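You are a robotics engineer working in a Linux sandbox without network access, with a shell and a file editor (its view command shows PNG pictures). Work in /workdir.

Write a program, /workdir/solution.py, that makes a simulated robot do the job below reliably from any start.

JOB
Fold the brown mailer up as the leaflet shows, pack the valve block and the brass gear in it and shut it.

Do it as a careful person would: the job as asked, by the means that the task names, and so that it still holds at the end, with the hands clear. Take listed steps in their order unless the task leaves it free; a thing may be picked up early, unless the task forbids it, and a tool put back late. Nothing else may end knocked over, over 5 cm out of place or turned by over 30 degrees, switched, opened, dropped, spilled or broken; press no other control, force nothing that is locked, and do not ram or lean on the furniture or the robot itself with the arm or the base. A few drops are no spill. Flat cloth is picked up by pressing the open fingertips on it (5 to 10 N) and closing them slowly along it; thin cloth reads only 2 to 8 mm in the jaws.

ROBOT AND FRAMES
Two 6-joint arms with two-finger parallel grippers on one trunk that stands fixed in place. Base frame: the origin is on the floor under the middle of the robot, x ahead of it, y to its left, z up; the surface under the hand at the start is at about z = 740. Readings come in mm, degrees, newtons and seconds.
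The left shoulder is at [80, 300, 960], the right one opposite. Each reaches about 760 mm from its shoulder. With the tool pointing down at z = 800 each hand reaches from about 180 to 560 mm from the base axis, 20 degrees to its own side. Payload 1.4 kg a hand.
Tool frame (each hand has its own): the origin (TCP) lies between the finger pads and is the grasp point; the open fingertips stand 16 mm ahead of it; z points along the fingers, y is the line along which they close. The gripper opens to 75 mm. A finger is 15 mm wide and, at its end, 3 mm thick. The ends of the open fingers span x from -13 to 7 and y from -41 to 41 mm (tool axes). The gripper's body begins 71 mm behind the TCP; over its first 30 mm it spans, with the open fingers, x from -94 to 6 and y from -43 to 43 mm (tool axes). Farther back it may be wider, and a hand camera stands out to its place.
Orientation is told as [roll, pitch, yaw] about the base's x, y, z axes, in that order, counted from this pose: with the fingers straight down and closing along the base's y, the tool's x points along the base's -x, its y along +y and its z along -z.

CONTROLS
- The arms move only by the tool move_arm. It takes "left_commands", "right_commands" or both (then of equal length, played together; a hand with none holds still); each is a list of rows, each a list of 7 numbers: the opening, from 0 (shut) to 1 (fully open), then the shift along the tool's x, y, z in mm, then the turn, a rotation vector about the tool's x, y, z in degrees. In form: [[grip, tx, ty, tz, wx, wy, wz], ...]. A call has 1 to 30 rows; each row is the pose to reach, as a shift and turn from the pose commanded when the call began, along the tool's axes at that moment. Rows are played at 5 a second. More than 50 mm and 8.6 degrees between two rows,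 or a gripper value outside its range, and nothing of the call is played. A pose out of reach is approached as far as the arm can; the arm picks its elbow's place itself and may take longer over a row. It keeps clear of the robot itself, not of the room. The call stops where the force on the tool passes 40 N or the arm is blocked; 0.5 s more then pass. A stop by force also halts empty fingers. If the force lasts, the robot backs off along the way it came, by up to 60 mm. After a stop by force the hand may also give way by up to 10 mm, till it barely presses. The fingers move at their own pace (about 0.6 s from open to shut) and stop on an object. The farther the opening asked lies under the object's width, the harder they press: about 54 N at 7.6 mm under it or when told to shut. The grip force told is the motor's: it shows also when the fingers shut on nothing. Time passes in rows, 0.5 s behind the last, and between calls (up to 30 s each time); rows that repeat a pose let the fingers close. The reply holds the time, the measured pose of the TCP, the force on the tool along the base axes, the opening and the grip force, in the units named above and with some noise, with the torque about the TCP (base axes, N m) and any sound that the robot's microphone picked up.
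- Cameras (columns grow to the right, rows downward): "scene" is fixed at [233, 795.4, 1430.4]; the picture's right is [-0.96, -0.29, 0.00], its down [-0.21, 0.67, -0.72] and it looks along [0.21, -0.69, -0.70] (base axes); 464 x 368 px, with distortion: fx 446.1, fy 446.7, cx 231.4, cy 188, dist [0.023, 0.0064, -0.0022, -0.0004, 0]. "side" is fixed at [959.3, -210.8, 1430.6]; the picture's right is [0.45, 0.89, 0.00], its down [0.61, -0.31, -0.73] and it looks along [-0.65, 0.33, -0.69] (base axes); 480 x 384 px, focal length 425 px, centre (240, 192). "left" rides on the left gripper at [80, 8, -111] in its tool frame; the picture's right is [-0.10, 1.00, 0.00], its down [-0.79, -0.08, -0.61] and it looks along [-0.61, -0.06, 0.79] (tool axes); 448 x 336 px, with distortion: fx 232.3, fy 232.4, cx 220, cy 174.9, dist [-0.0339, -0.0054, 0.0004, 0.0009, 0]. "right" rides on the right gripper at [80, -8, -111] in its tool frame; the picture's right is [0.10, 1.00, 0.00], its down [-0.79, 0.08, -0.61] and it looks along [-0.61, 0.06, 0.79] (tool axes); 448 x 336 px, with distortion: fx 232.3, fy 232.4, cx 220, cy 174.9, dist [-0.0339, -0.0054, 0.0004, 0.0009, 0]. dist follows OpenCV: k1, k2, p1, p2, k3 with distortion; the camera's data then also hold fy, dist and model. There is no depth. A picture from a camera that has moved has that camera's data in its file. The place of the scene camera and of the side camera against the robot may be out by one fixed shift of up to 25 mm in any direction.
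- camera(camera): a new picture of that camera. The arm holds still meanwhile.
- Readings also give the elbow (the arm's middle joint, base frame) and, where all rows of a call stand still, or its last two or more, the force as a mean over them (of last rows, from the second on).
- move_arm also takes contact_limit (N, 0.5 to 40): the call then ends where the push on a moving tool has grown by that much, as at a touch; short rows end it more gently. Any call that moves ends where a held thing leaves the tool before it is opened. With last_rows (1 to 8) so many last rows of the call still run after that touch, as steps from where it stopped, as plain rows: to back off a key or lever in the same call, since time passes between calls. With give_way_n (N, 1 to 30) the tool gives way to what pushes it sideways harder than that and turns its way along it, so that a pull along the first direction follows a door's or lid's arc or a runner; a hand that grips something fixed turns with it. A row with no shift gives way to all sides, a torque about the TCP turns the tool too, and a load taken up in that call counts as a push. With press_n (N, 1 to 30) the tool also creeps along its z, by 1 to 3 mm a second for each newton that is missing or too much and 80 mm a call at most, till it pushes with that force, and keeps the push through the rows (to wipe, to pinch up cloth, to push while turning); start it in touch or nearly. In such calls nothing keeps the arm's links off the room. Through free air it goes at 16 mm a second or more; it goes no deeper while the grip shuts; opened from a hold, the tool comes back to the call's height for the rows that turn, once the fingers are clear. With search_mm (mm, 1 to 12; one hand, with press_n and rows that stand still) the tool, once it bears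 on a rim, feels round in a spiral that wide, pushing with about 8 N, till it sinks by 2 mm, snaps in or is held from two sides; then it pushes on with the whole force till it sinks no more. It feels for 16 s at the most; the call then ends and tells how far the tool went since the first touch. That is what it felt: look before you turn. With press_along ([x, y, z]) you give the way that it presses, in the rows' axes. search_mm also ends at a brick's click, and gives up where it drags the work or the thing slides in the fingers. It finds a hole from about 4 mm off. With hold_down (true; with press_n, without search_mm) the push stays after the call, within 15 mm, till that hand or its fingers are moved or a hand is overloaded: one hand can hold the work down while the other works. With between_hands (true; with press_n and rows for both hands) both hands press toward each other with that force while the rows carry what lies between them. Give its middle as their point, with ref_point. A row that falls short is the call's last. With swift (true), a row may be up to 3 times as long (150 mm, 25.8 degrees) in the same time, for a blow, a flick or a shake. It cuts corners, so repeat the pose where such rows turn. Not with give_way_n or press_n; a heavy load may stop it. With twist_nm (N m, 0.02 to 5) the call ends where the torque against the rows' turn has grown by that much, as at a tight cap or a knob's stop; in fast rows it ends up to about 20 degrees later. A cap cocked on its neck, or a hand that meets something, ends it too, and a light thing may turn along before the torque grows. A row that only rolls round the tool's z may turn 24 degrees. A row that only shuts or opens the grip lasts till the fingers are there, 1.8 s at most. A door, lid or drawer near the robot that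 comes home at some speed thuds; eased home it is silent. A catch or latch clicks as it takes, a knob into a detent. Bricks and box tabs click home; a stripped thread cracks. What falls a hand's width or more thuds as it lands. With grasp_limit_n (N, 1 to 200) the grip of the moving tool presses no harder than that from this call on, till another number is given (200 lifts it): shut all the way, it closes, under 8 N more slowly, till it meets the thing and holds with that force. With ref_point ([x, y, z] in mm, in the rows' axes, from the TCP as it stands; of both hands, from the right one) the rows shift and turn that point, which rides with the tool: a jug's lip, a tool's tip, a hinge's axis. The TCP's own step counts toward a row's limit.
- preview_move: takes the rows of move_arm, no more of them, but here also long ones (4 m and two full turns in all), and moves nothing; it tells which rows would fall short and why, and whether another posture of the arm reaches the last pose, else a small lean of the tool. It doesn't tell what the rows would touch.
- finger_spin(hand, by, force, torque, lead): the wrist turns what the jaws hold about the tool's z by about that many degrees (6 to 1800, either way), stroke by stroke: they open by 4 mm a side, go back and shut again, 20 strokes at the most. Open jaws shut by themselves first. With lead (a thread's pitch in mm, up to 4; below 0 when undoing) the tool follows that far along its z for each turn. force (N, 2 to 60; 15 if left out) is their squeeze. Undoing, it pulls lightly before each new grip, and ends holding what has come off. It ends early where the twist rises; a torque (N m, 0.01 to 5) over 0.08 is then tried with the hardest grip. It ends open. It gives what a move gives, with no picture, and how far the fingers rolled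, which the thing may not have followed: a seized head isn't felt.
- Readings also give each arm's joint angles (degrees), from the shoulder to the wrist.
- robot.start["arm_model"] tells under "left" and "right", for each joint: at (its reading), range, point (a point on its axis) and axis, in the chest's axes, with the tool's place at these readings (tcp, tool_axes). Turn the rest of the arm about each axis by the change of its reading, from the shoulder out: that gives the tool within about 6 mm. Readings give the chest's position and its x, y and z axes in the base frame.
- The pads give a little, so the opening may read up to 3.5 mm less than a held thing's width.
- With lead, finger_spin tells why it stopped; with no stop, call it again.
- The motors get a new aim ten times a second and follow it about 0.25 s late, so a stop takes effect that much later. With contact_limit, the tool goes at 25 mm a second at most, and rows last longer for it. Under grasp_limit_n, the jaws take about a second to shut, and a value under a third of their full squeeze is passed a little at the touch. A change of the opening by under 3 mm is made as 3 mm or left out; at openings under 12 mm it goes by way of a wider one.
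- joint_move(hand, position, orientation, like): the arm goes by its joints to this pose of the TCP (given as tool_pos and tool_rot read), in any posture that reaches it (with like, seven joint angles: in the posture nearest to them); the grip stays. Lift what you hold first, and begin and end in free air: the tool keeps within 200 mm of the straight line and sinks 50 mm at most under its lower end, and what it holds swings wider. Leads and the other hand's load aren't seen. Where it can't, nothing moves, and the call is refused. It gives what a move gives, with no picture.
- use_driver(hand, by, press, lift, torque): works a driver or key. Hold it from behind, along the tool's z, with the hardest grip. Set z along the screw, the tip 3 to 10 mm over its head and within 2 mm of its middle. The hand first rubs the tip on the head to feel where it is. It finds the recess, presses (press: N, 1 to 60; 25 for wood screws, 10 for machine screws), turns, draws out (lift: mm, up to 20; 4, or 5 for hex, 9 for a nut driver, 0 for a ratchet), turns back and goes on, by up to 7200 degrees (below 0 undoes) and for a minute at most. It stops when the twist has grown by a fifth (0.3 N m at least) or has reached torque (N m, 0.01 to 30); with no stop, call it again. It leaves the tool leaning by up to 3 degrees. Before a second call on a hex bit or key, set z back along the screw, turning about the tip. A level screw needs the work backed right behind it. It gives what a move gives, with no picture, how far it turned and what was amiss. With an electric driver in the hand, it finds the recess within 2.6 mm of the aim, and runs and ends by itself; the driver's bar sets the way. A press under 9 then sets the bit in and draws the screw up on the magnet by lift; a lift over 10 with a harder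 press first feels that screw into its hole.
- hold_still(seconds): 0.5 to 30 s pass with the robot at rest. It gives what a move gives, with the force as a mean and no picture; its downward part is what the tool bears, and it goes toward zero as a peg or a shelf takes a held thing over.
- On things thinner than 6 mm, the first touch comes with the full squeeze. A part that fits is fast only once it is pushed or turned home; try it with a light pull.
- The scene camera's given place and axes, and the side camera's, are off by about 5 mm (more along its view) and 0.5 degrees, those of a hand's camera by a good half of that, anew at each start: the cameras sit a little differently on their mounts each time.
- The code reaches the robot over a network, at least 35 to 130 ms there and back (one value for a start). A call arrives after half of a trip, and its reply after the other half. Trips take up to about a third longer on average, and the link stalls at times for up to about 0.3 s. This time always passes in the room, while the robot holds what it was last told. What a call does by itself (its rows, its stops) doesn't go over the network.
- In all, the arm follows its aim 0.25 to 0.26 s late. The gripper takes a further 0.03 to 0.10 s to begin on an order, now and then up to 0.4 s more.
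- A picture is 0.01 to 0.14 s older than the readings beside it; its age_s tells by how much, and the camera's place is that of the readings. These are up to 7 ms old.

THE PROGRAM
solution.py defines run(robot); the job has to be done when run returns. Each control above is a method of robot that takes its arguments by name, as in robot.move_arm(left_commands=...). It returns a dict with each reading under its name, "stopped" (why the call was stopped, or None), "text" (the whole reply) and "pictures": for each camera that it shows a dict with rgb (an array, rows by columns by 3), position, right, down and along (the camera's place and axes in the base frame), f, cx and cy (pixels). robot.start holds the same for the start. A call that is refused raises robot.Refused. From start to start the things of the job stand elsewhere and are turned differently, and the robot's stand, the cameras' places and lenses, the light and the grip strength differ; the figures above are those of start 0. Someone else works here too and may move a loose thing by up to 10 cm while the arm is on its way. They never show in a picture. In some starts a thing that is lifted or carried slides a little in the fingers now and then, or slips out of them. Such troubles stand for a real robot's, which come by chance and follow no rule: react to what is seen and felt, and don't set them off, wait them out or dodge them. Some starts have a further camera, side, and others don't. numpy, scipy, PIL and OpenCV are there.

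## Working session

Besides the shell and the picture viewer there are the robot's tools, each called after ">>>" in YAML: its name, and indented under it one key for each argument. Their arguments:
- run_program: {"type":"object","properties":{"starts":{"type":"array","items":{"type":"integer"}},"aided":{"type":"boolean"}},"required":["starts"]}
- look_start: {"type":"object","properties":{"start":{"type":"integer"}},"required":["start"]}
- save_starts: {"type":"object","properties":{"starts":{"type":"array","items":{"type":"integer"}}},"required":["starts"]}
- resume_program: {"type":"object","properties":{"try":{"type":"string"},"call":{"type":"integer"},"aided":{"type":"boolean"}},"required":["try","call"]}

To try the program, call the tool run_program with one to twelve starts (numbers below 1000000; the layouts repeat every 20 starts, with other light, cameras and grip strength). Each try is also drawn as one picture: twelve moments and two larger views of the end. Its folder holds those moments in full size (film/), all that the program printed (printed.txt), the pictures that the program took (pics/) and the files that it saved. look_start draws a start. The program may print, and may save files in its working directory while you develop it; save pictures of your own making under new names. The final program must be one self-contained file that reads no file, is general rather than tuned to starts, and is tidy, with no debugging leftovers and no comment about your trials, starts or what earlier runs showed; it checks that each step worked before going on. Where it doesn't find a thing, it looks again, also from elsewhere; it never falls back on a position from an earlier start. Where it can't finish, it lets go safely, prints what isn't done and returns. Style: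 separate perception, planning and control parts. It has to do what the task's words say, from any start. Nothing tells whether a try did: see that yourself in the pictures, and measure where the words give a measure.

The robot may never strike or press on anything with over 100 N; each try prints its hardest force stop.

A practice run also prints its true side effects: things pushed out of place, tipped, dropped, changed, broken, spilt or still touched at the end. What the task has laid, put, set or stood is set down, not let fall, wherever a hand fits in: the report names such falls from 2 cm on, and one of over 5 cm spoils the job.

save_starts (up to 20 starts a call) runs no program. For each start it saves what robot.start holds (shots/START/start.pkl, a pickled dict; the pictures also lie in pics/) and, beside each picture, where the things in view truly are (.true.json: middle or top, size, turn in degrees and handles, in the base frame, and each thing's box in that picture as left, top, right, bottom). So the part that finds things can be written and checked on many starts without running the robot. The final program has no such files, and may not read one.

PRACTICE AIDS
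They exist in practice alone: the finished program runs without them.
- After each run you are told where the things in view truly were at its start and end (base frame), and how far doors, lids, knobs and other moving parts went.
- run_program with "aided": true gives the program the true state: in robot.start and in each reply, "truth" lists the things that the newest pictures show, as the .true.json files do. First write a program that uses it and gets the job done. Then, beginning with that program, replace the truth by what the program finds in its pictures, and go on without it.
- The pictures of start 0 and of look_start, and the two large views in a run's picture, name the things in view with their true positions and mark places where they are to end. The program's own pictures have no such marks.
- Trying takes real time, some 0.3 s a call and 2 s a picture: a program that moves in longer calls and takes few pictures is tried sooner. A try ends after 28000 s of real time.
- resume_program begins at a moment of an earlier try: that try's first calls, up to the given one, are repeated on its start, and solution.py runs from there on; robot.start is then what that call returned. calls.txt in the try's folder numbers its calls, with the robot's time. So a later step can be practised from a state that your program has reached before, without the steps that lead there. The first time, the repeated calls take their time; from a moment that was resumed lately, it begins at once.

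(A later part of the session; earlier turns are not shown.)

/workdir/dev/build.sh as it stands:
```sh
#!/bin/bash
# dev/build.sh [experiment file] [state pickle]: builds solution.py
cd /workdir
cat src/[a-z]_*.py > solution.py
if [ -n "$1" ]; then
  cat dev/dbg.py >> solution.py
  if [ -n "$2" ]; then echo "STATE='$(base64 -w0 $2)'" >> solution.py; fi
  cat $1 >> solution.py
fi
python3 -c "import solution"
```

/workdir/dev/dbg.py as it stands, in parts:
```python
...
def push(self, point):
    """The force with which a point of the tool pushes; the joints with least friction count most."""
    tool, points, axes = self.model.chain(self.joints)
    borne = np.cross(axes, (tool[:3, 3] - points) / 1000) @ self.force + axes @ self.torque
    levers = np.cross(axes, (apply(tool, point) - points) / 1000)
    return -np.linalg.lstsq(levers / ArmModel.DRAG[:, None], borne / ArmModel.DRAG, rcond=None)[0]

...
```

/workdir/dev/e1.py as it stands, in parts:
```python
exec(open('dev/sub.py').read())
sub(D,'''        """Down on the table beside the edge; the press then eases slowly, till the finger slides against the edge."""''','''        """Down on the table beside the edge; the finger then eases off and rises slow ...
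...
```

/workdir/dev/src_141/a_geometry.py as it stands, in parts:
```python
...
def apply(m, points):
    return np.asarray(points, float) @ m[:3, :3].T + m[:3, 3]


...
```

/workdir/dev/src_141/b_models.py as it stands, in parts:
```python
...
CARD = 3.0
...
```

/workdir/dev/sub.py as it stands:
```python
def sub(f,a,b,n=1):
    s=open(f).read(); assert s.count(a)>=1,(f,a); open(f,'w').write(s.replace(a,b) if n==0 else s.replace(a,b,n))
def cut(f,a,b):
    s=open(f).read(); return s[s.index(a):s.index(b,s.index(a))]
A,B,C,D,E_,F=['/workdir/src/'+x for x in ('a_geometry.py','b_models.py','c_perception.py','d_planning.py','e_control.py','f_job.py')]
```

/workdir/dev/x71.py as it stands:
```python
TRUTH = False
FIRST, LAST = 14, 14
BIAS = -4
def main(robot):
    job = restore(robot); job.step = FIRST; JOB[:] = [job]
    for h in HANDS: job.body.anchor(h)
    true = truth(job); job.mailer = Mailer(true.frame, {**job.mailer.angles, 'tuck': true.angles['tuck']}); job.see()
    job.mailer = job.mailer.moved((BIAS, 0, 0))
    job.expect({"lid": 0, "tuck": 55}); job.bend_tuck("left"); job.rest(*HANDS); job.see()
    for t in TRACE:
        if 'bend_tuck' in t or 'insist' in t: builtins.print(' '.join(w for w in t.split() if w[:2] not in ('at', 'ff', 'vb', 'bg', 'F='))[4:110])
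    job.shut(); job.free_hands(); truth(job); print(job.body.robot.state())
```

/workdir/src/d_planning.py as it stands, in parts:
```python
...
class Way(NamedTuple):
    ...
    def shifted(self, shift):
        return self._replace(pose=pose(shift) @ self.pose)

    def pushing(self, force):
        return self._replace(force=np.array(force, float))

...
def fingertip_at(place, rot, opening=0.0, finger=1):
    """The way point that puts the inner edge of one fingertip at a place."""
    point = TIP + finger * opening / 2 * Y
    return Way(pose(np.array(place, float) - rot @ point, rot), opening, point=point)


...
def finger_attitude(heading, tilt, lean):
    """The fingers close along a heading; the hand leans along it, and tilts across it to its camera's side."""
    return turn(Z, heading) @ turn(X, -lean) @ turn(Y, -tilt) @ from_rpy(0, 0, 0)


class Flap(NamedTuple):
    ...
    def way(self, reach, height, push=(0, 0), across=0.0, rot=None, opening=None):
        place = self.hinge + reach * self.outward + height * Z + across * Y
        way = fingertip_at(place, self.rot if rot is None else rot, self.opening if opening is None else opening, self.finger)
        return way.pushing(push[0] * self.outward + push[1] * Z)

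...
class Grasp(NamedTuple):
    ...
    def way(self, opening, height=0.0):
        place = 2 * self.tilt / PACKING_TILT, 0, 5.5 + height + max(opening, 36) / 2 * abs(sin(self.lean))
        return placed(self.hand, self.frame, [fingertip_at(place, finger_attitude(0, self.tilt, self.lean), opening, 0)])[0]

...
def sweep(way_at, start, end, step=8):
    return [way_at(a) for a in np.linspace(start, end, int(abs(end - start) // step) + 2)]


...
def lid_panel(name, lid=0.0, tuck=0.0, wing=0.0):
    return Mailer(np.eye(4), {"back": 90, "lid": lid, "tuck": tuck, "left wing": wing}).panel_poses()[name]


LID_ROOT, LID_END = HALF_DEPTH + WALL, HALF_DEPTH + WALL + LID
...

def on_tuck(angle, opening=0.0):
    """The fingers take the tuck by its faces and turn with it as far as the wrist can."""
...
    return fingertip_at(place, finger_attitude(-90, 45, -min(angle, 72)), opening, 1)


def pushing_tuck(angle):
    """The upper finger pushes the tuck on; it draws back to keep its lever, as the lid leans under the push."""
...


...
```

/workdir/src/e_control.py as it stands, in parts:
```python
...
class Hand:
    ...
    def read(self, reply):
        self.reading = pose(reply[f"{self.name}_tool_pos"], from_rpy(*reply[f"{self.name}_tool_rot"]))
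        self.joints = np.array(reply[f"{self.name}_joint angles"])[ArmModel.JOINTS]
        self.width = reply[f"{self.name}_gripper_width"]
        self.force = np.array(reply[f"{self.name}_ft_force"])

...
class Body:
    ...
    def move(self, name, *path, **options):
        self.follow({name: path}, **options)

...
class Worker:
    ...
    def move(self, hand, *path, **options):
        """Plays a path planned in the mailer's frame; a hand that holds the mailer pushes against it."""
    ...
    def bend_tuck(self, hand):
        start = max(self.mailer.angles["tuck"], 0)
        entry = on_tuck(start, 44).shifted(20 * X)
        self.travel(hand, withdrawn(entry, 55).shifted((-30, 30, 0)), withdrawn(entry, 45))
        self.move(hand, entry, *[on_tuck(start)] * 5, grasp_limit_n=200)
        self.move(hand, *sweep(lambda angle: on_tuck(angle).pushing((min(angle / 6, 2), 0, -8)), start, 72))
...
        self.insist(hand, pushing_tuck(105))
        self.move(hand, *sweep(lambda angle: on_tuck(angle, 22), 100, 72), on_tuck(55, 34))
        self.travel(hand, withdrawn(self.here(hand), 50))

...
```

>>> resume_program:
  try: "141_start123"
  call: 603
  aided: true

```text
start 123: the program ran to its end; ended at 1386 s after 66 calls; force stops 0; side effects: none; picture: runs/148_start123/film.png
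truly, at the start (base frame, mm): brown mailer middle [256.0, 134.0, 741.0], turned -90.0 degrees; valve block middle [368.0, 377.0, 748.0], turned -47.0 degrees; brown mailer inside top [260.0, 134.0, 743.0], turned -90.0 degrees; brass gear middle [369.0, -213.0, 748.0], turned -121.0 degrees; brown mailer right outer wall middle [257.0, 4.0, 741.0], turned to -0.0 degrees (shut 90.0, open 0.0); brown mailer right wall top middle [257.0, -30.0, 741.0], turned to 0.0 degrees (shut 90.0, open 0.0); brown mailer right back ear middle [344.0, 15.0, 741.0], turned to 0.0 degrees (shut 90.0, open 0.0); brown mailer right inner wall middle [257.0, -65.0, 741.0], turned to 0.0 degrees (shut 90.0, open 0.0); brown mailer right front ear middle [170.0, 14.0, 741.0], turned to -0.0 degrees (shut 90.0, open 0.0); brown mailer left inner wall middle [256.0, 334.0, 741.0], turned to 0.0 degrees (shut 90.0, open 0.0); brown mailer left wall top middle [256.0, 299.0, 741.0], turned to 0.0 degrees (shut 90.0, open 0.0); brown mailer back wall middle [345.0, 135.0, 741.0], turned to -0.0 degrees (shut 90.0, open 0.0); brown mailer left back ear middle [343.0, 255.0, 741.0], turned to 0.0 degrees (shut 90.0, open 0.0); brown mailer front wall middle [169.0, 134.0, 741.0], turned to 0.0 degrees (shut 90.0, open 0.0); brown mailer left outer wall middle [256.0, 264.0, 741.0], turned to -0.0 degrees (shut 90.0, open 0.0); brown mailer right lid wing middle [432.0, 25.0, 741.0], turned to 0.0 degrees (shut 90.0, open 0.0)
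truly, at the end (base frame, mm): brown mailer middle [368.0, -1.0, 741.0], turned -85.0 degrees; valve block middle [365.0, 35.0, 751.0], turned 4.0 degrees; brown mailer inside top [372.0, 0.0, 743.0], turned -85.0 degrees; brass gear middle [369.0, -33.0, 751.0], turned -176.0 degrees; brown mailer left wall top middle [361.0, 94.0, 805.0], turned to 90.4 degrees (shut 90.0, open 0.0); brown mailer right wall top middle [376.0, -96.0, 805.0], turned to 80.9 degrees (shut 90.0, open 0.0); brown mailer left outer wall middle [360.0, 97.0, 773.0], turned to 89.6 degrees (shut 90.0, open 0.0); brown mailer right outer wall middle [377.0, -99.0, 773.0], turned to 89.6 degrees (shut 90.0, open 0.0); brown mailer left lid wing middle [362.0, 86.0, 779.0], turned to 89.0 degrees (shut 90.0, open 0.0); brown mailer left inner wall middle [361.0, 90.0, 773.0], turned to 89.0 degrees (shut 90.0, open 0.0); brown mailer right inner wall middle [376.0, -92.0, 775.0], turned to 98.4 degrees (shut 90.0, open 0.0); brown mailer lid middle [369.0, -1.0, 802.0], turned to 91.1 degrees (shut 90.0, open 0.0); brown mailer front wall middle [312.0, -5.0, 773.0], turned to 89.2 degrees (shut 90.0, open 0.0); brown mailer back wall middle [424.0, 4.0, 773.0], turned to 91.2 degrees (shut 90.0, open 0.0); leaflet middle [685.0, 80.0, 873.0], turned -92.0 degrees
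truly, parts that move: brown mailer right outer wall turns from 90 (shut) to 0 (open) degrees: -0 at the start, -0 to 89.6 on the way, 89.6 at the end; brown mailer right wall top turns from 90 (shut) to 0 (open) degrees: 0 at the start, 0 to 81 on the way, 80.9 at the end; brown mailer right back ear turns from 90 (shut) to 0 (open) degrees: 0 at the start, 0 to 89.5 on the way, 89.5 at the end; brown mailer right inner wall turns from 90 (shut) to 0 (open) degrees: 0 at the start, 0 to 98.4 on the way, 98.4 at the end; brown mailer right front ear turns from 90 (shut) to 0 (open) degrees: -0 at the start, -0 to 89.5 on the way, 89.5 at the end; brown mailer left inner wall turns from 90 (shut) to 0 (open) degrees: 0 at the start, 0 to 89 on the way, 89 at the end; brown mailer left wall top turns from 90 (shut) to 0 (open) degrees: 0 at the start, 0 to 90.4 on the way, 90.4 at the end; brown mailer back wall turns from 90 (shut) to 0 (open) degrees: -0 at the start, -0 to 91.2 on the way, 91.2 at the end
bend_tuck:1753 l err=0.3,3.3,-0.2 P=4,-1,2 w=45
bend_tuck:1754 l err=-0.0,0.7,-2.1 P=4,-2,-0 w=2 >> L=2
bend_tuck:1755 l err=0.1,3.2,-5.0 P=1,1,-8 w=2 >> x=385 T=71
bend_tuck:1756 l err=1.6,4.8,-2.7 P=3,-2,-8 w=22 >> L=14 T=96
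bend_tuck:1758 l err=1.9,-2.3,6.8 P=0,1,2 w=34 >> L=2 T=48
bend_tuck:1759 l err=0.4,-1.7,3.4 P=-1,1,-0 w=34
368.4 -0.8 y4.9 t0 L=91 T=88? rr=81 ri=98
```

```bash
cd /workdir
sed -i 's/^BIAS.*/BIAS = 0/; $d' dev/x71.py; dev/build.sh dev/x71.py runs/142_start123/s14.pkl;  awk '$1>=429 && $1<=522' runs/141_start123/calls.txt | awk '{printf "%s:%.1f%s ",$1,$2-p,($4=="camera"?"c":($4=="move_arm"?"":$4)); p=$2}'; echo; awk '$1>397 && $1<442' runs/142_start123/trace.txt | grep -v "look_from\|rest:" | sed 's/| l.*>>/>>/; s/| l.*//' | cut -c1-140
```

```text
429:906.1c 430:3.0 431:3.4 432:2.4 433:2.6 434:6.7 435:1.9 436:1.6 437:2.4 438:1.0 439:1.3 440:6.6 441:1.9 442:3.8 443:3.0 444:1.0 445:2.2 446:2.0 447:0.1c 448:3.8 449:0.1c 450:3.0 451:5.7 452:6.5 453:2.4 454:1.7 455:1.7 456:3.1 457:1.3 458:1.2 459:1.1 460:1.6 461:1.2 462:2.4 463:0.7joint_move 464:1.2 465:1.6 466:1.6 467:2.5 468:0.8joint_move 469:1.7 470:0.0c 471:0.1c 472:3.8 473:0.1c 474:0.1c 475:3.0 476:12.2 477:3.4 478:1.6 479:1.9 480:1.4 481:2.2 482:1.7 483:0.1c 484:0.0c 485:3.9 486:0.0c 487:0.1c 488:3.0 489:3.9 490:2.4 491:3.4 492:5.0 493:2.6 494:2.0 495:2.2 496:4.0 497:1.7 498:2.8 499:1.7 500:1.2 501:1.1 502:1.0 503:3.3 504:2.0 505:1.0 506:2.4 507:1.4 508:2.3 509:1.6 510:0.1c 511:0.1c 512:3.8 513:0.0c 514:0.1c 515:3.2 516:12.0 517:0.1c 518:1.6 519:0.1c 520:2.2 521:0.1c 522:2.1 
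398 hold_side:1677 l at=-30,94,74 err=-1.2,-0.1,0.6 ff=0,0,0 P=0,-2,-2 F=2 w=24
399 hold_side:1678 l at=-30,94,68 err=-4.8,2.9,-7.7 ff=0,0,-14 P=1,1,-10 F=15 w=9 >> x=389 yaw=0 lr=90 li=90
400 lift_edge:1561 r at=0,-234,20 err=-6.3,-3.4,0.6 ff=0,0,0 P=-0,1,-1 F=2 w=75 >> 
401 lift_edge:1562 r at=0,-228,5 err=-3.7,0.7,-0.5 ff=0,7,0 P=1,5,2 F=5 w=75 
402 lift_edge:1562 r at=-0,-228,7 err=-3.1,0.6,0.1 ff=0,7,0 P=1,6,2 F=6 w=75 
403 lift_edge:1563 r at=-0,-224,36 err=-1.1,4.4,1.2 ff=0,7,-0 P=1,6,2 F=6 w=75 >> x=390 y=4 ro=4 rr=12 ri=12
404 lift_edge:1564 r at=0,-238,9 err=-1.5,0.1,-0.4 ff=0,0,0 P=-2,-1,1 F=4 w=75 >> ro=1 rr=1 ri=1
405 lift_edge:1565 r at=0,-266,49 err=2.3,-0.9,0.3 ff=0,0,0 P=-0,1,3 F=3 w=75 >> 
406 lift_edge:1561 r at=0,-234,20 err=-2.8,-4.0,-1.2 ff=0,0,0 P=1,1,-2 F=3 w=75 >> 
407 lift_edge:1562 r at=0,-228,5 err=-5.4,0.1,-0.6 ff=0,7,0 P=1,5,3 F=6 w=75 >> 
408 lift_edge:1562 r at=-0,-228,7 err=-4.6,0.2,-0.1 ff=0,7,0 P=2,6,3 F=7 w=75 >> 
409 lift_edge:1563 r at=0,-185,98 err=0.4,11.1,0.2 ff=0,5,-3 P=0,3,1 F=3 w=75 >> ro=33 rr=24 ri=13
410 lift_edge:1564 r at=0,-230,50 err=-2.1,0.3,-0.6 ff=0,0,0 P=-2,-2,0 F=3 w=75 >> ro=13 rr=9 ri=1
411 lift_edge:1565 r at=0,-258,90 err=3.6,-0.5,0.3 ff=0,0,0 P=-0,1,2 F=3 w=75 
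420 raise_side:1640 r at=-7,-240,27 err=-4.1,-0.6,1.8 ff=0,0,0 P=2,-1,-3 F=3 w=0 >> y=3
421 raise_side:1641 r at=0,-94,106 err=-1.2,10.8,3.8 ff=-0,6,-2 P=-0,2,-3 F=3 w=22 >> x=388 ro=90 rr=17 ri=6
422 roll_side:1653 r at=-0,-60,80 err=-7.5,-2.4,-8.0 ff=-0,2,-6 P=3,1,-2 F=5 w=60 >> ro=88 rr=76 ri=12
423 roll_side:1653 r at=-0,-58,69 err=-7.7,-7.9,-9.9 ff=-0,0,-6 P=1,2,-3 F=3 w=52 >> rr=95
424 roll_side:1653 r at=0,-58,59 err=-6.8,-1.9,-5.4 ff=-0,0,-6 P=2,0,-3 F=5 w=46 >> ri=20
425 roll_side:1653 r at=-0,-81,32 err=-3.0,2.8,-0.3 ff=-0,2,-2 P=2,2,-1 F=5 w=21 >> ri=64
426 seat_side:1659 r at=-0,-94,9 err=3.3,-0.2,2.4 ff=0,0,0 P=2,2,-4 F=6 w=8 >> rr=72 ri=108
427 seat_side:1664 r at=-30,-94,73 err=-3.7,-3.2,-2.1 ff=0,0,0 P=-1,-2,2 F=3 w=20 >> rr=79 ri=100
428 seat_side:1665 r at=-30,-94,73 err=1.1,-1.6,1.0 ff=0,0,0 P=-2,-2,1 F=2 w=9 >> 
429 seat_side:1667 r at=-30,-94,68 err=1.2,-1.7,0.0 ff=0,0,-8 P=5,-1,-23 F=22 w=9 >> 
430 seat_side:1670 r at=-30,-94,68 err=-7.5,-7.2,-11.4 ff=0,0,-22 P=3,-1,-26 F=27 w=20 >> ro=90 rr=91 ri=89
431 seat_side:1671 r at=-30,-94,74 err=0.0,-0.7,-0.3 ff=0,0,0 P=-1,-1,2 F=2 w=23 >> 
432 act:2160 r at=-30,-94,138 err=4.2,2.6,0.7 ff=0,0,0 P=-0,-2,2 F=2 w=23 >> 
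433 let_go:1498 l at=-31,95,68 err=-0.7,1.6,-4.3 ff=0,0,0 P=-1,1,2 F=3 w=36
434 let_go:1499 l at=-61,95,148 err=2.2,-2.6,-0.9 ff=0,0,0 P=-1,0,2 F=2 w=36
```

>>> resume_program:
  try: "141_start123"
  call: 647
  aided: true

```text
start 123: the program ran to its end; ended at 1408 s after 31 calls; force stops 0; side effects: none; picture: runs/149_start123/film.png
truly, at the start (base frame, mm): brown mailer middle [256.0, 134.0, 741.0], turned -90.0 degrees; valve block middle [368.0, 377.0, 748.0], turned -47.0 degrees; brown mailer inside top [260.0, 134.0, 743.0], turned -90.0 degrees; brass gear middle [369.0, -213.0, 748.0], turned -121.0 degrees; brown mailer right outer wall middle [257.0, 4.0, 741.0], turned to -0.0 degrees (shut 90.0, open 0.0); brown mailer right wall top middle [257.0, -30.0, 741.0], turned to 0.0 degrees (shut 90.0, open 0.0); brown mailer right back ear middle [344.0, 15.0, 741.0], turned to 0.0 degrees (shut 90.0, open 0.0); brown mailer right inner wall middle [257.0, -65.0, 741.0], turned to 0.0 degrees (shut 90.0, open 0.0); brown mailer right front ear middle [170.0, 14.0, 741.0], turned to -0.0 degrees (shut 90.0, open 0.0); brown mailer left inner wall middle [256.0, 334.0, 741.0], turned to 0.0 degrees (shut 90.0, open 0.0); brown mailer left wall top middle [256.0, 299.0, 741.0], turned to 0.0 degrees (shut 90.0, open 0.0); brown mailer back wall middle [345.0, 135.0, 741.0], turned to -0.0 degrees (shut 90.0, open 0.0); brown mailer left back ear middle [343.0, 255.0, 741.0], turned to 0.0 degrees (shut 90.0, open 0.0); brown mailer front wall middle [169.0, 134.0, 741.0], turned to 0.0 degrees (shut 90.0, open 0.0); brown mailer left outer wall middle [256.0, 264.0, 741.0], turned to -0.0 degrees (shut 90.0, open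 0.0); brown mailer right lid wing middle [432.0, 25.0, 741.0], turned to 0.0 degrees (shut 90.0, open 0.0)
truly, at the end (base frame, mm): brown mailer middle [373.0, 3.0, 741.0], turned -87.0 degrees; valve block middle [371.0, 39.0, 751.0], turned 2.0 degrees; brown mailer inside top [377.0, 3.0, 743.0], turned -87.0 degrees; brass gear middle [372.0, -28.0, 751.0], turned -178.0 degrees; brown mailer left lid wing middle [398.0, 92.0, 858.0], turned to 88.5 degrees (shut 90.0, open 0.0); brown mailer left wall top middle [369.0, 98.0, 805.0], turned to 90.4 degrees (shut 90.0, open 0.0); brown mailer right lid wing middle [406.0, -83.0, 858.0], turned to 88.9 degrees (shut 90.0, open 0.0); brown mailer right wall top middle [378.0, -92.0, 805.0], turned to 80.9 degrees (shut 90.0, open 0.0); brown mailer left outer wall middle [369.0, 101.0, 773.0], turned to 89.6 degrees (shut 90.0, open 0.0); brown mailer right front ear middle [346.0, -94.0, 772.0], turned to 89.5 degrees (shut 90.0, open 0.0); brown mailer left inner wall middle [369.0, 94.0, 773.0], turned to 88.9 degrees (shut 90.0, open 0.0); brown mailer right outer wall middle [378.0, -96.0, 773.0], turned to 89.6 degrees (shut 90.0, open 0.0); brown mailer right inner wall middle [378.0, -88.0, 775.0], turned to 98.3 degrees (shut 90.0, open 0.0); brown mailer tuck flap middle [403.0, 4.0, 935.0], turned to 36.3 degrees (shut 90.0, open 0.0); brown mailer lid middle [425.0, 5.0, 859.0], turned to 2.5 degrees (shut 90.0, open 0.0); brown mailer front wall middle [317.0, 0.0, 773.0], turned to 90.1 degrees (shut 90.0, open 0.0)
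truly, parts that move: brown mailer right outer wall turns from 90 (shut) to 0 (open) degrees: -0 at the start, -0 to 89.6 on the way, 89.6 at the end; brown mailer right wall top turns from 90 (shut) to 0 (open) degrees: 0 at the start, 0 to 80.9 on the way, 80.9 at the end; brown mailer right back ear turns from 90 (shut) to 0 (open) degrees: 0 at the start, 0 to 0 on the way, 0 at the end; brown mailer right inner wall turns from 90 (shut) to 0 (open) degrees: 0 at the start, 0 to 98.3 on the way, 98.3 at the end; brown mailer right front ear turns from 90 (shut) to 0 (open) degrees: -0 at the start, -0 to 89.5 on the way, 89.5 at the end; brown mailer left inner wall turns from 90 (shut) to 0 (open) degrees: 0 at the start, 0 to 88.9 on the way, 88.9 at the end; brown mailer left wall top turns from 90 (shut) to 0 (open) degrees: 0 at the start, 0 to 90.4 on the way, 90.4 at the end; brown mailer back wall turns from 90 (shut) to 0 (open) degrees: -0 at the start, -0 to 91.2 on the way, 91.2 at the end
bend_tuck:1753 l err=-1.7,1.0,-2.0 P=3,-2,1 w=44
bend_tuck:1754 l err=-3.3,2.1,-4.1 P=0,0,4 w=2 >> T=29
bend_tuck:1755 l err=2.3,7.5,-7.1 P=1,-1,-8 w=2 >> x=373 y=3 T=72
bend_tuck:1756 l err=2.9,5.0,6.1 P=2,-2,-9 w=22 >> L=16 T=58
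insist:1515 l err=2.1,4.2,2.7 P=2,-2,-11 w=22
insist:1515 l err=2.1,4.2,0.9 P=3,-3,-10 w=23
bend_tuck:1758 l err=1.7,-1.3,7.6 P=1,1,2 w=34 >> L=2 T=36
bend_tuck:1759 l err=2.2,-2.2,3.6 P=-1,2,1 w=34
```

```bash
cd /workdir && python3 - <<'E'
exec(open('dev/sub.py').read())
sub(D,'''def on_tuck(angle, opening=0.0):
    """The fingers take the tuck by its faces and turn with it as far as the wrist can."""
    place = apply(lid_panel("tuck", tuck=angle), (LID_END + 43, 25, 0 if opening else CARD / 2))
    return fingertip_at(place, finger_attitude(-90, 45, -min(angle, 72)), opening, 1)
''','''def on_tuck(angle, opening=0.0, lean=72.0):
    """The fingers take the tuck by its faces and turn with it up to a lean."""
    place = apply(lid_panel("tuck", tuck=angle), (LID_END + 43, 25, 0 if opening else CARD / 2))
    return fingertip_at(place, finger_attitude(-90, 45, -min(angle, lean)), opening, 1)
''')
sub(D,'''    """The upper finger pushes the tuck on; it draws back to keep its lever, as the lid leans under the push."""
    return on_tuck(angle, 22).shifted(-np.interp(angle, (72, 80), (9, 12)) * X).pushing((1.3, 0, -6))
''','''    """The upper finger pushes the tuck on with its tip; under a flat pad the tuck would slide and the lid give way."""
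    return on_tuck(angle, 30, 48).shifted(-np.interp(angle, (68, 85), (4, 9)) * X).pushing((1.5, 0, -6))
''')
sub(E_,'''        self.move(hand, pushing_tuck(72), *sweep(pushing_tuck, 72, 105))
''','''        self.move(hand, *sweep(pushing_tuck, 68, 105), spin=8)
''')
sub(E_,'''on_tuck(angle, 22), 100, 72), on_tuck(55, 34))''','''on_tuck(angle, 34, 48), 100, 55, 16))''')
E
dev/build.sh dev/x71.py runs/142_start123/s14.pkl
```

```text
(no output)
```

>>> resume_program:
  try: "141_start123"
  call: 647
  aided: true

```text
start 123: the program ran to its end; ended at 1405 s after 29 calls; force stops 0; side effects: none; picture: runs/150_start123/film.png
truly, at the start (base frame, mm): brown mailer middle [256.0, 134.0, 741.0], turned -90.0 degrees; valve block middle [368.0, 377.0, 748.0], turned -47.0 degrees; brown mailer inside top [260.0, 134.0, 743.0], turned -90.0 degrees; brass gear middle [369.0, -213.0, 748.0], turned -121.0 degrees; brown mailer right outer wall middle [257.0, 4.0, 741.0], turned to -0.0 degrees (shut 90.0, open 0.0); brown mailer right wall top middle [257.0, -30.0, 741.0], turned to 0.0 degrees (shut 90.0, open 0.0); brown mailer right back ear middle [344.0, 15.0, 741.0], turned to 0.0 degrees (shut 90.0, open 0.0); brown mailer right inner wall middle [257.0, -65.0, 741.0], turned to 0.0 degrees (shut 90.0, open 0.0); brown mailer right front ear middle [170.0, 14.0, 741.0], turned to -0.0 degrees (shut 90.0, open 0.0); brown mailer left inner wall middle [256.0, 334.0, 741.0], turned to 0.0 degrees (shut 90.0, open 0.0); brown mailer left wall top middle [256.0, 299.0, 741.0], turned to 0.0 degrees (shut 90.0, open 0.0); brown mailer back wall middle [345.0, 135.0, 741.0], turned to -0.0 degrees (shut 90.0, open 0.0); brown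 mailer left back ear middle [343.0, 255.0, 741.0], turned to 0.0 degrees (shut 90.0, open 0.0); brown mailer front wall middle [169.0, 134.0, 741.0], turned to 0.0 degrees (shut 90.0, open 0.0); brown mailer left outer wall middle [256.0, 264.0, 741.0], turned to -0.0 degrees (shut 90.0, open 0.0); brown mailer right lid wing middle [432.0, 25.0, 741.0], turned to 0.0 degrees (shut 90.0, open 0.0)
truly, at the end (base frame, mm): brown mailer middle [371.0, 3.0, 741.0], turned -87.0 degrees; valve block middle [368.0, 39.0, 751.0], turned 2.0 degrees; brown mailer inside top [375.0, 3.0, 743.0], turned -87.0 degrees; brass gear middle [370.0, -28.0, 751.0], turned -178.0 degrees; brown mailer left lid wing middle [389.0, 91.0, 855.0], turned to 88.4 degrees (shut 90.0, open 0.0); brown mailer right lid wing middle [398.0, -84.0, 855.0], turned to 88.9 degrees (shut 90.0, open 0.0); brown mailer left wall top middle [366.0, 98.0, 805.0], turned to 90.4 degrees (shut 90.0, open 0.0); brown mailer right wall top middle [376.0, -92.0, 805.0], turned to 80.9 degrees (shut 90.0, open 0.0); brown mailer left outer wall middle [366.0, 101.0, 773.0], turned to 89.6 degrees (shut 90.0, open 0.0); brown mailer right front ear middle [345.0, -94.0, 772.0], turned to 89.5 degrees (shut 90.0, open 0.0); brown mailer left inner wall middle [366.0, 94.0, 773.0], turned to 88.9 degrees (shut 90.0, open 0.0); brown mailer right outer wall middle [376.0, -96.0, 773.0], turned to 89.6 degrees (shut 90.0, open 0.0); brown mailer right inner wall middle [376.0, -89.0, 775.0], turned to 98.3 degrees (shut 90.0, open 0.0); brown mailer tuck flap middle [386.0, 3.0, 932.0], turned to 36.5 degrees (shut 90.0, open 0.0); brown mailer lid middle [416.0, 5.0, 859.0], turned to 9.1 degrees (shut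 90.0, open 0.0); brown mailer front wall middle [315.0, 0.0, 773.0], turned to 90.1 degrees (shut 90.0, open 0.0)
truly, parts that move: brown mailer right outer wall turns from 90 (shut) to 0 (open) degrees: -0 at the start, -0 to 89.6 on the way, 89.6 at the end; brown mailer right wall top turns from 90 (shut) to 0 (open) degrees: 0 at the start, 0 to 80.9 on the way, 80.9 at the end; brown mailer right back ear turns from 90 (shut) to 0 (open) degrees: 0 at the start, 0 to 0 on the way, 0 at the end; brown mailer right inner wall turns from 90 (shut) to 0 (open) degrees: 0 at the start, 0 to 98.3 on the way, 98.3 at the end; brown mailer right front ear turns from 90 (shut) to 0 (open) degrees: -0 at the start, -0 to 89.5 on the way, 89.5 at the end; brown mailer left inner wall turns from 90 (shut) to 0 (open) degrees: 0 at the start, 0 to 88.9 on the way, 88.9 at the end; brown mailer left wall top turns from 90 (shut) to 0 (open) degrees: 0 at the start, 0 to 90.4 on the way, 90.4 at the end; brown mailer back wall turns from 90 (shut) to 0 (open) degrees: -0 at the start, -0 to 91.2 on the way, 91.2 at the end
bend_tuck:1753 l err=-1.4,0.9,-2.0 P=3,-1,1 w=44
bend_tuck:1754 l err=-3.6,3.4,-4.6 P=0,-1,5 w=2 >> tilt=3 T=29
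bend_tuck:1755 l err=2.9,8.7,-7.4 P=2,-1,-8 w=2 >> x=372 y=3 yaw=3 tilt=0 T=73
bend_tuck:1756 l err=-1.4,10.9,-16.9 P=-0,-0,-4 w=30 >> L=28 T=36
bend_tuck:1758 l err=-0.1,-0.1,1.0 P=-0,1,2 w=35 >> L=9
bend_tuck:1759 l err=0.1,-3.2,1.9 P=-1,1,-1 w=35
```

```bash
cd /workdir && python3 - <<'E'
exec(open('dev/sub.py').read())
sub(D,'''def on_tuck(angle, opening=0.0, lean=72.0):
    """The fingers take the tuck by its faces and turn with it up to a lean."""
    place = apply(lid_panel("tuck", tuck=angle), (LID_END + 43, 25, 0 if opening else CARD / 2))
    return fingertip_at(place, finger_attitude(-90, 45, -min(angle, lean)), opening, 1)
''','''def on_tuck(angle, opening=0.0):
    """The fingers take the tuck by its faces and turn with it as far as the wrist can."""
    place = apply(lid_panel("tuck", tuck=angle), (LID_END + 43, 25, 0 if opening else CARD / 2))
    return fingertip_at(place, finger_attitude(-90, 45, -min(angle, 72)), opening, 1)
''')
sub(D,'''    """The upper finger pushes the tuck on with its tip; under a flat pad the tuck would slide and the lid give way."""
    return on_tuck(angle, 30, 48).shifted(-np.interp(angle, (68, 85), (4, 9)) * X).pushing((1.5, 0, -6))
''','''    """The upper finger pushes the tuck on; it draws back to keep its lever, as the lid leans under the push."""
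    return on_tuck(angle, 22).shifted(-np.interp(angle, (72, 80), (9, 12)) * X).pushing((1.3, 0, -6))
''')
sub(E_,'''        self.move(hand, *sweep(pushing_tuck, 68, 105), spin=8)
''','''        self.move(hand, pushing_tuck(72), *sweep(pushing_tuck, 72, 105))
''')
sub(E_,'''on_tuck(angle, 34, 48), 100, 55, 16))''','''on_tuck(angle, 22), 100, 72), on_tuck(55, 34))''')
sub(E_,'''on_tuck(start, 44).shifted(20 * X)''','''on_tuck(start, 44).shifted(-20 * lid_panel("tuck", tuck=start)[:3, 2])''')
E
dev/build.sh dev/x71.py runs/142_start123/s14.pkl
```

```text
(no output)
```

>>> resume_program:
  try: "141_start123"
  call: 647
  aided: true

```text
start 123: the program ran to its end; ended at 1406 s after 29 calls; force stops 0; side effects: none; picture: runs/151_start123/film.png
truly, at the start (base frame, mm): brown mailer middle [256.0, 134.0, 741.0], turned -90.0 degrees; valve block middle [368.0, 377.0, 748.0], turned -47.0 degrees; brown mailer inside top [260.0, 134.0, 743.0], turned -90.0 degrees; brass gear middle [369.0, -213.0, 748.0], turned -121.0 degrees; brown mailer right outer wall middle [257.0, 4.0, 741.0], turned to -0.0 degrees (shut 90.0, open 0.0); brown mailer right wall top middle [257.0, -30.0, 741.0], turned to 0.0 degrees (shut 90.0, open 0.0); brown mailer right back ear middle [344.0, 15.0, 741.0], turned to 0.0 degrees (shut 90.0, open 0.0); brown mailer right inner wall middle [257.0, -65.0, 741.0], turned to 0.0 degrees (shut 90.0, open 0.0); brown mailer right front ear middle [170.0, 14.0, 741.0], turned to -0.0 degrees (shut 90.0, open 0.0); brown mailer left inner wall middle [256.0, 334.0, 741.0], turned to 0.0 degrees (shut 90.0, open 0.0); brown mailer left wall top middle [256.0, 299.0, 741.0], turned to 0.0 degrees (shut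 90.0, open 0.0); brown mailer back wall middle [345.0, 135.0, 741.0], turned to -0.0 degrees (shut 90.0, open 0.0); brown mailer left back ear middle [343.0, 255.0, 741.0], turned to 0.0 degrees (shut 90.0, open 0.0); brown mailer front wall middle [169.0, 134.0, 741.0], turned to 0.0 degrees (shut 90.0, open 0.0); brown mailer left outer wall middle [256.0, 264.0, 741.0], turned to -0.0 degrees (shut 90.0, open 0.0); brown mailer right lid wing middle [432.0, 25.0, 741.0], turned to 0.0 degrees (shut 90.0, open 0.0)
truly, at the end (base frame, mm): brown mailer middle [380.0, -1.0, 741.0], turned -89.0 degrees; valve block middle [378.0, 35.0, 751.0], turned 0.0 degrees; brown mailer inside top [384.0, -1.0, 743.0], turned -89.0 degrees; brass gear middle [378.0, -32.0, 751.0], turned -180.0 degrees; brown mailer left lid wing middle [409.0, 87.0, 859.0], turned to 88.5 degrees (shut 90.0, open 0.0); brown mailer right lid wing middle [413.0, -88.0, 859.0], turned to 88.9 degrees (shut 90.0, open 0.0); brown mailer right wall top middle [382.0, -97.0, 805.0], turned to 80.9 degrees (shut 90.0, open 0.0); brown mailer left wall top middle [378.0, 94.0, 805.0], turned to 90.4 degrees (shut 90.0, open 0.0); brown mailer right front ear middle [351.0, -97.0, 772.0], turned to 89.5 degrees (shut 90.0, open 0.0); brown mailer left outer wall middle [378.0, 97.0, 773.0], turned to 89.6 degrees (shut 90.0, open 0.0); brown mailer right outer wall middle [382.0, -100.0, 773.0], turned to 89.6 degrees (shut 90.0, open 0.0); brown mailer right inner wall middle [382.0, -93.0, 775.0], turned to 98.3 degrees (shut 90.0, open 0.0); brown mailer left inner wall middle [378.0, 90.0, 773.0], turned to 88.9 degrees (shut 90.0, open 0.0); brown mailer tuck flap middle [409.0, -1.0, 929.0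], turned to 56.2 degrees (shut 90.0, open 0.0); brown mailer lid middle [435.0, 0.0, 859.0], turned to 2.2 degrees (shut 90.0, open 0.0); brown mailer front wall middle [324.0, -3.0, 773.0], turned to 90.1 degrees (shut 90.0, open 0.0)
truly, parts that move: brown mailer right outer wall turns from 90 (shut) to 0 (open) degrees: -0 at the start, -0 to 89.6 on the way, 89.6 at the end; brown mailer right wall top turns from 90 (shut) to 0 (open) degrees: 0 at the start, 0 to 80.9 on the way, 80.9 at the end; brown mailer right back ear turns from 90 (shut) to 0 (open) degrees: 0 at the start, 0 to 0 on the way, 0 at the end; brown mailer right inner wall turns from 90 (shut) to 0 (open) degrees: 0 at the start, 0 to 98.3 on the way, 98.3 at the end; brown mailer right front ear turns from 90 (shut) to 0 (open) degrees: -0 at the start, -0 to 89.5 on the way, 89.5 at the end; brown mailer left inner wall turns from 90 (shut) to 0 (open) degrees: 0 at the start, 0 to 88.9 on the way, 88.9 at the end; brown mailer left wall top turns from 90 (shut) to 0 (open) degrees: 0 at the start, 0 to 90.4 on the way, 90.4 at the end; brown mailer back wall turns from 90 (shut) to 0 (open) degrees: -0 at the start, -0 to 90.9 on the way, 89.9 at the end
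bend_tuck:1753 l err=-1.0,1.3,-1.6 P=3,-2,1 w=44
bend_tuck:1754 l err=-1.2,2.5,-3.6 P=4,-3,-1 w=2 >> T=32
bend_tuck:1755 l err=0.8,3.3,-5.5 P=1,-1,-8 w=2 >> T=73
bend_tuck:1756 l err=-1.4,5.5,-10.6 P=2,-2,-7 w=22 >> L=13 T=112
bend_tuck:1758 l err=1.4,-2.8,8.4 P=1,0,3 w=34 >> L=2 T=56
bend_tuck:1759 l err=1.2,-1.6,2.1 P=-2,2,-0 w=34
```

```bash
cd /workdir && dev/build.sh && python3 dev/unused.py && wc -l solution.py && cp solution.py dev/solution_152.py && rm -rf dev/src_152 && cp -r src dev/src_152 && python3 -c "import ast;ast.parse(open('solution.py').read())" && diff dev/solution_141.py solution.py
```

```text
def run 2218
long lines 0 140
2232 solution.py
1233,1234c1233,1234
<     """The fingers take the tuck by its faces and turn with it; opened, the upper one pushes it on."""
<     place = apply(lid_panel("tuck", tuck=angle), (LID_END + 41, 25, 0 if opening else CARD / 2))
---
>     """The fingers take the tuck by its faces and turn with it as far as the wrist can."""
>     place = apply(lid_panel("tuck", tuck=angle), (LID_END + 43, 25, 0 if opening else CARD / 2))
1237a1238,1242
> def pushing_tuck(angle):
>     """The upper finger pushes the tuck on; it draws back to keep its lever, as the lid leans under the push."""
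>     return on_tuck(angle, 22).shifted(-np.interp(angle, (72, 80), (9, 12)) * X).pushing((1.3, 0, -6))
> 
> 
1747c1752
<         entry = on_tuck(start, 44).shifted(20 * X)
---
>         entry = on_tuck(start, 44).shifted(-20 * lid_panel("tuck", tuck=start)[:3, 2])
1751,1753c1756,1757
<         over = sweep(lambda angle: on_tuck(angle, 22).pushing((2, 0, -5.5)), 72, 100)
<         self.move(hand, *over)
<         self.insist(hand, over[-1])
---
>         self.move(hand, pushing_tuck(72), *sweep(pushing_tuck, 72, 105))
>         self.insist(hand, pushing_tuck(105))
```

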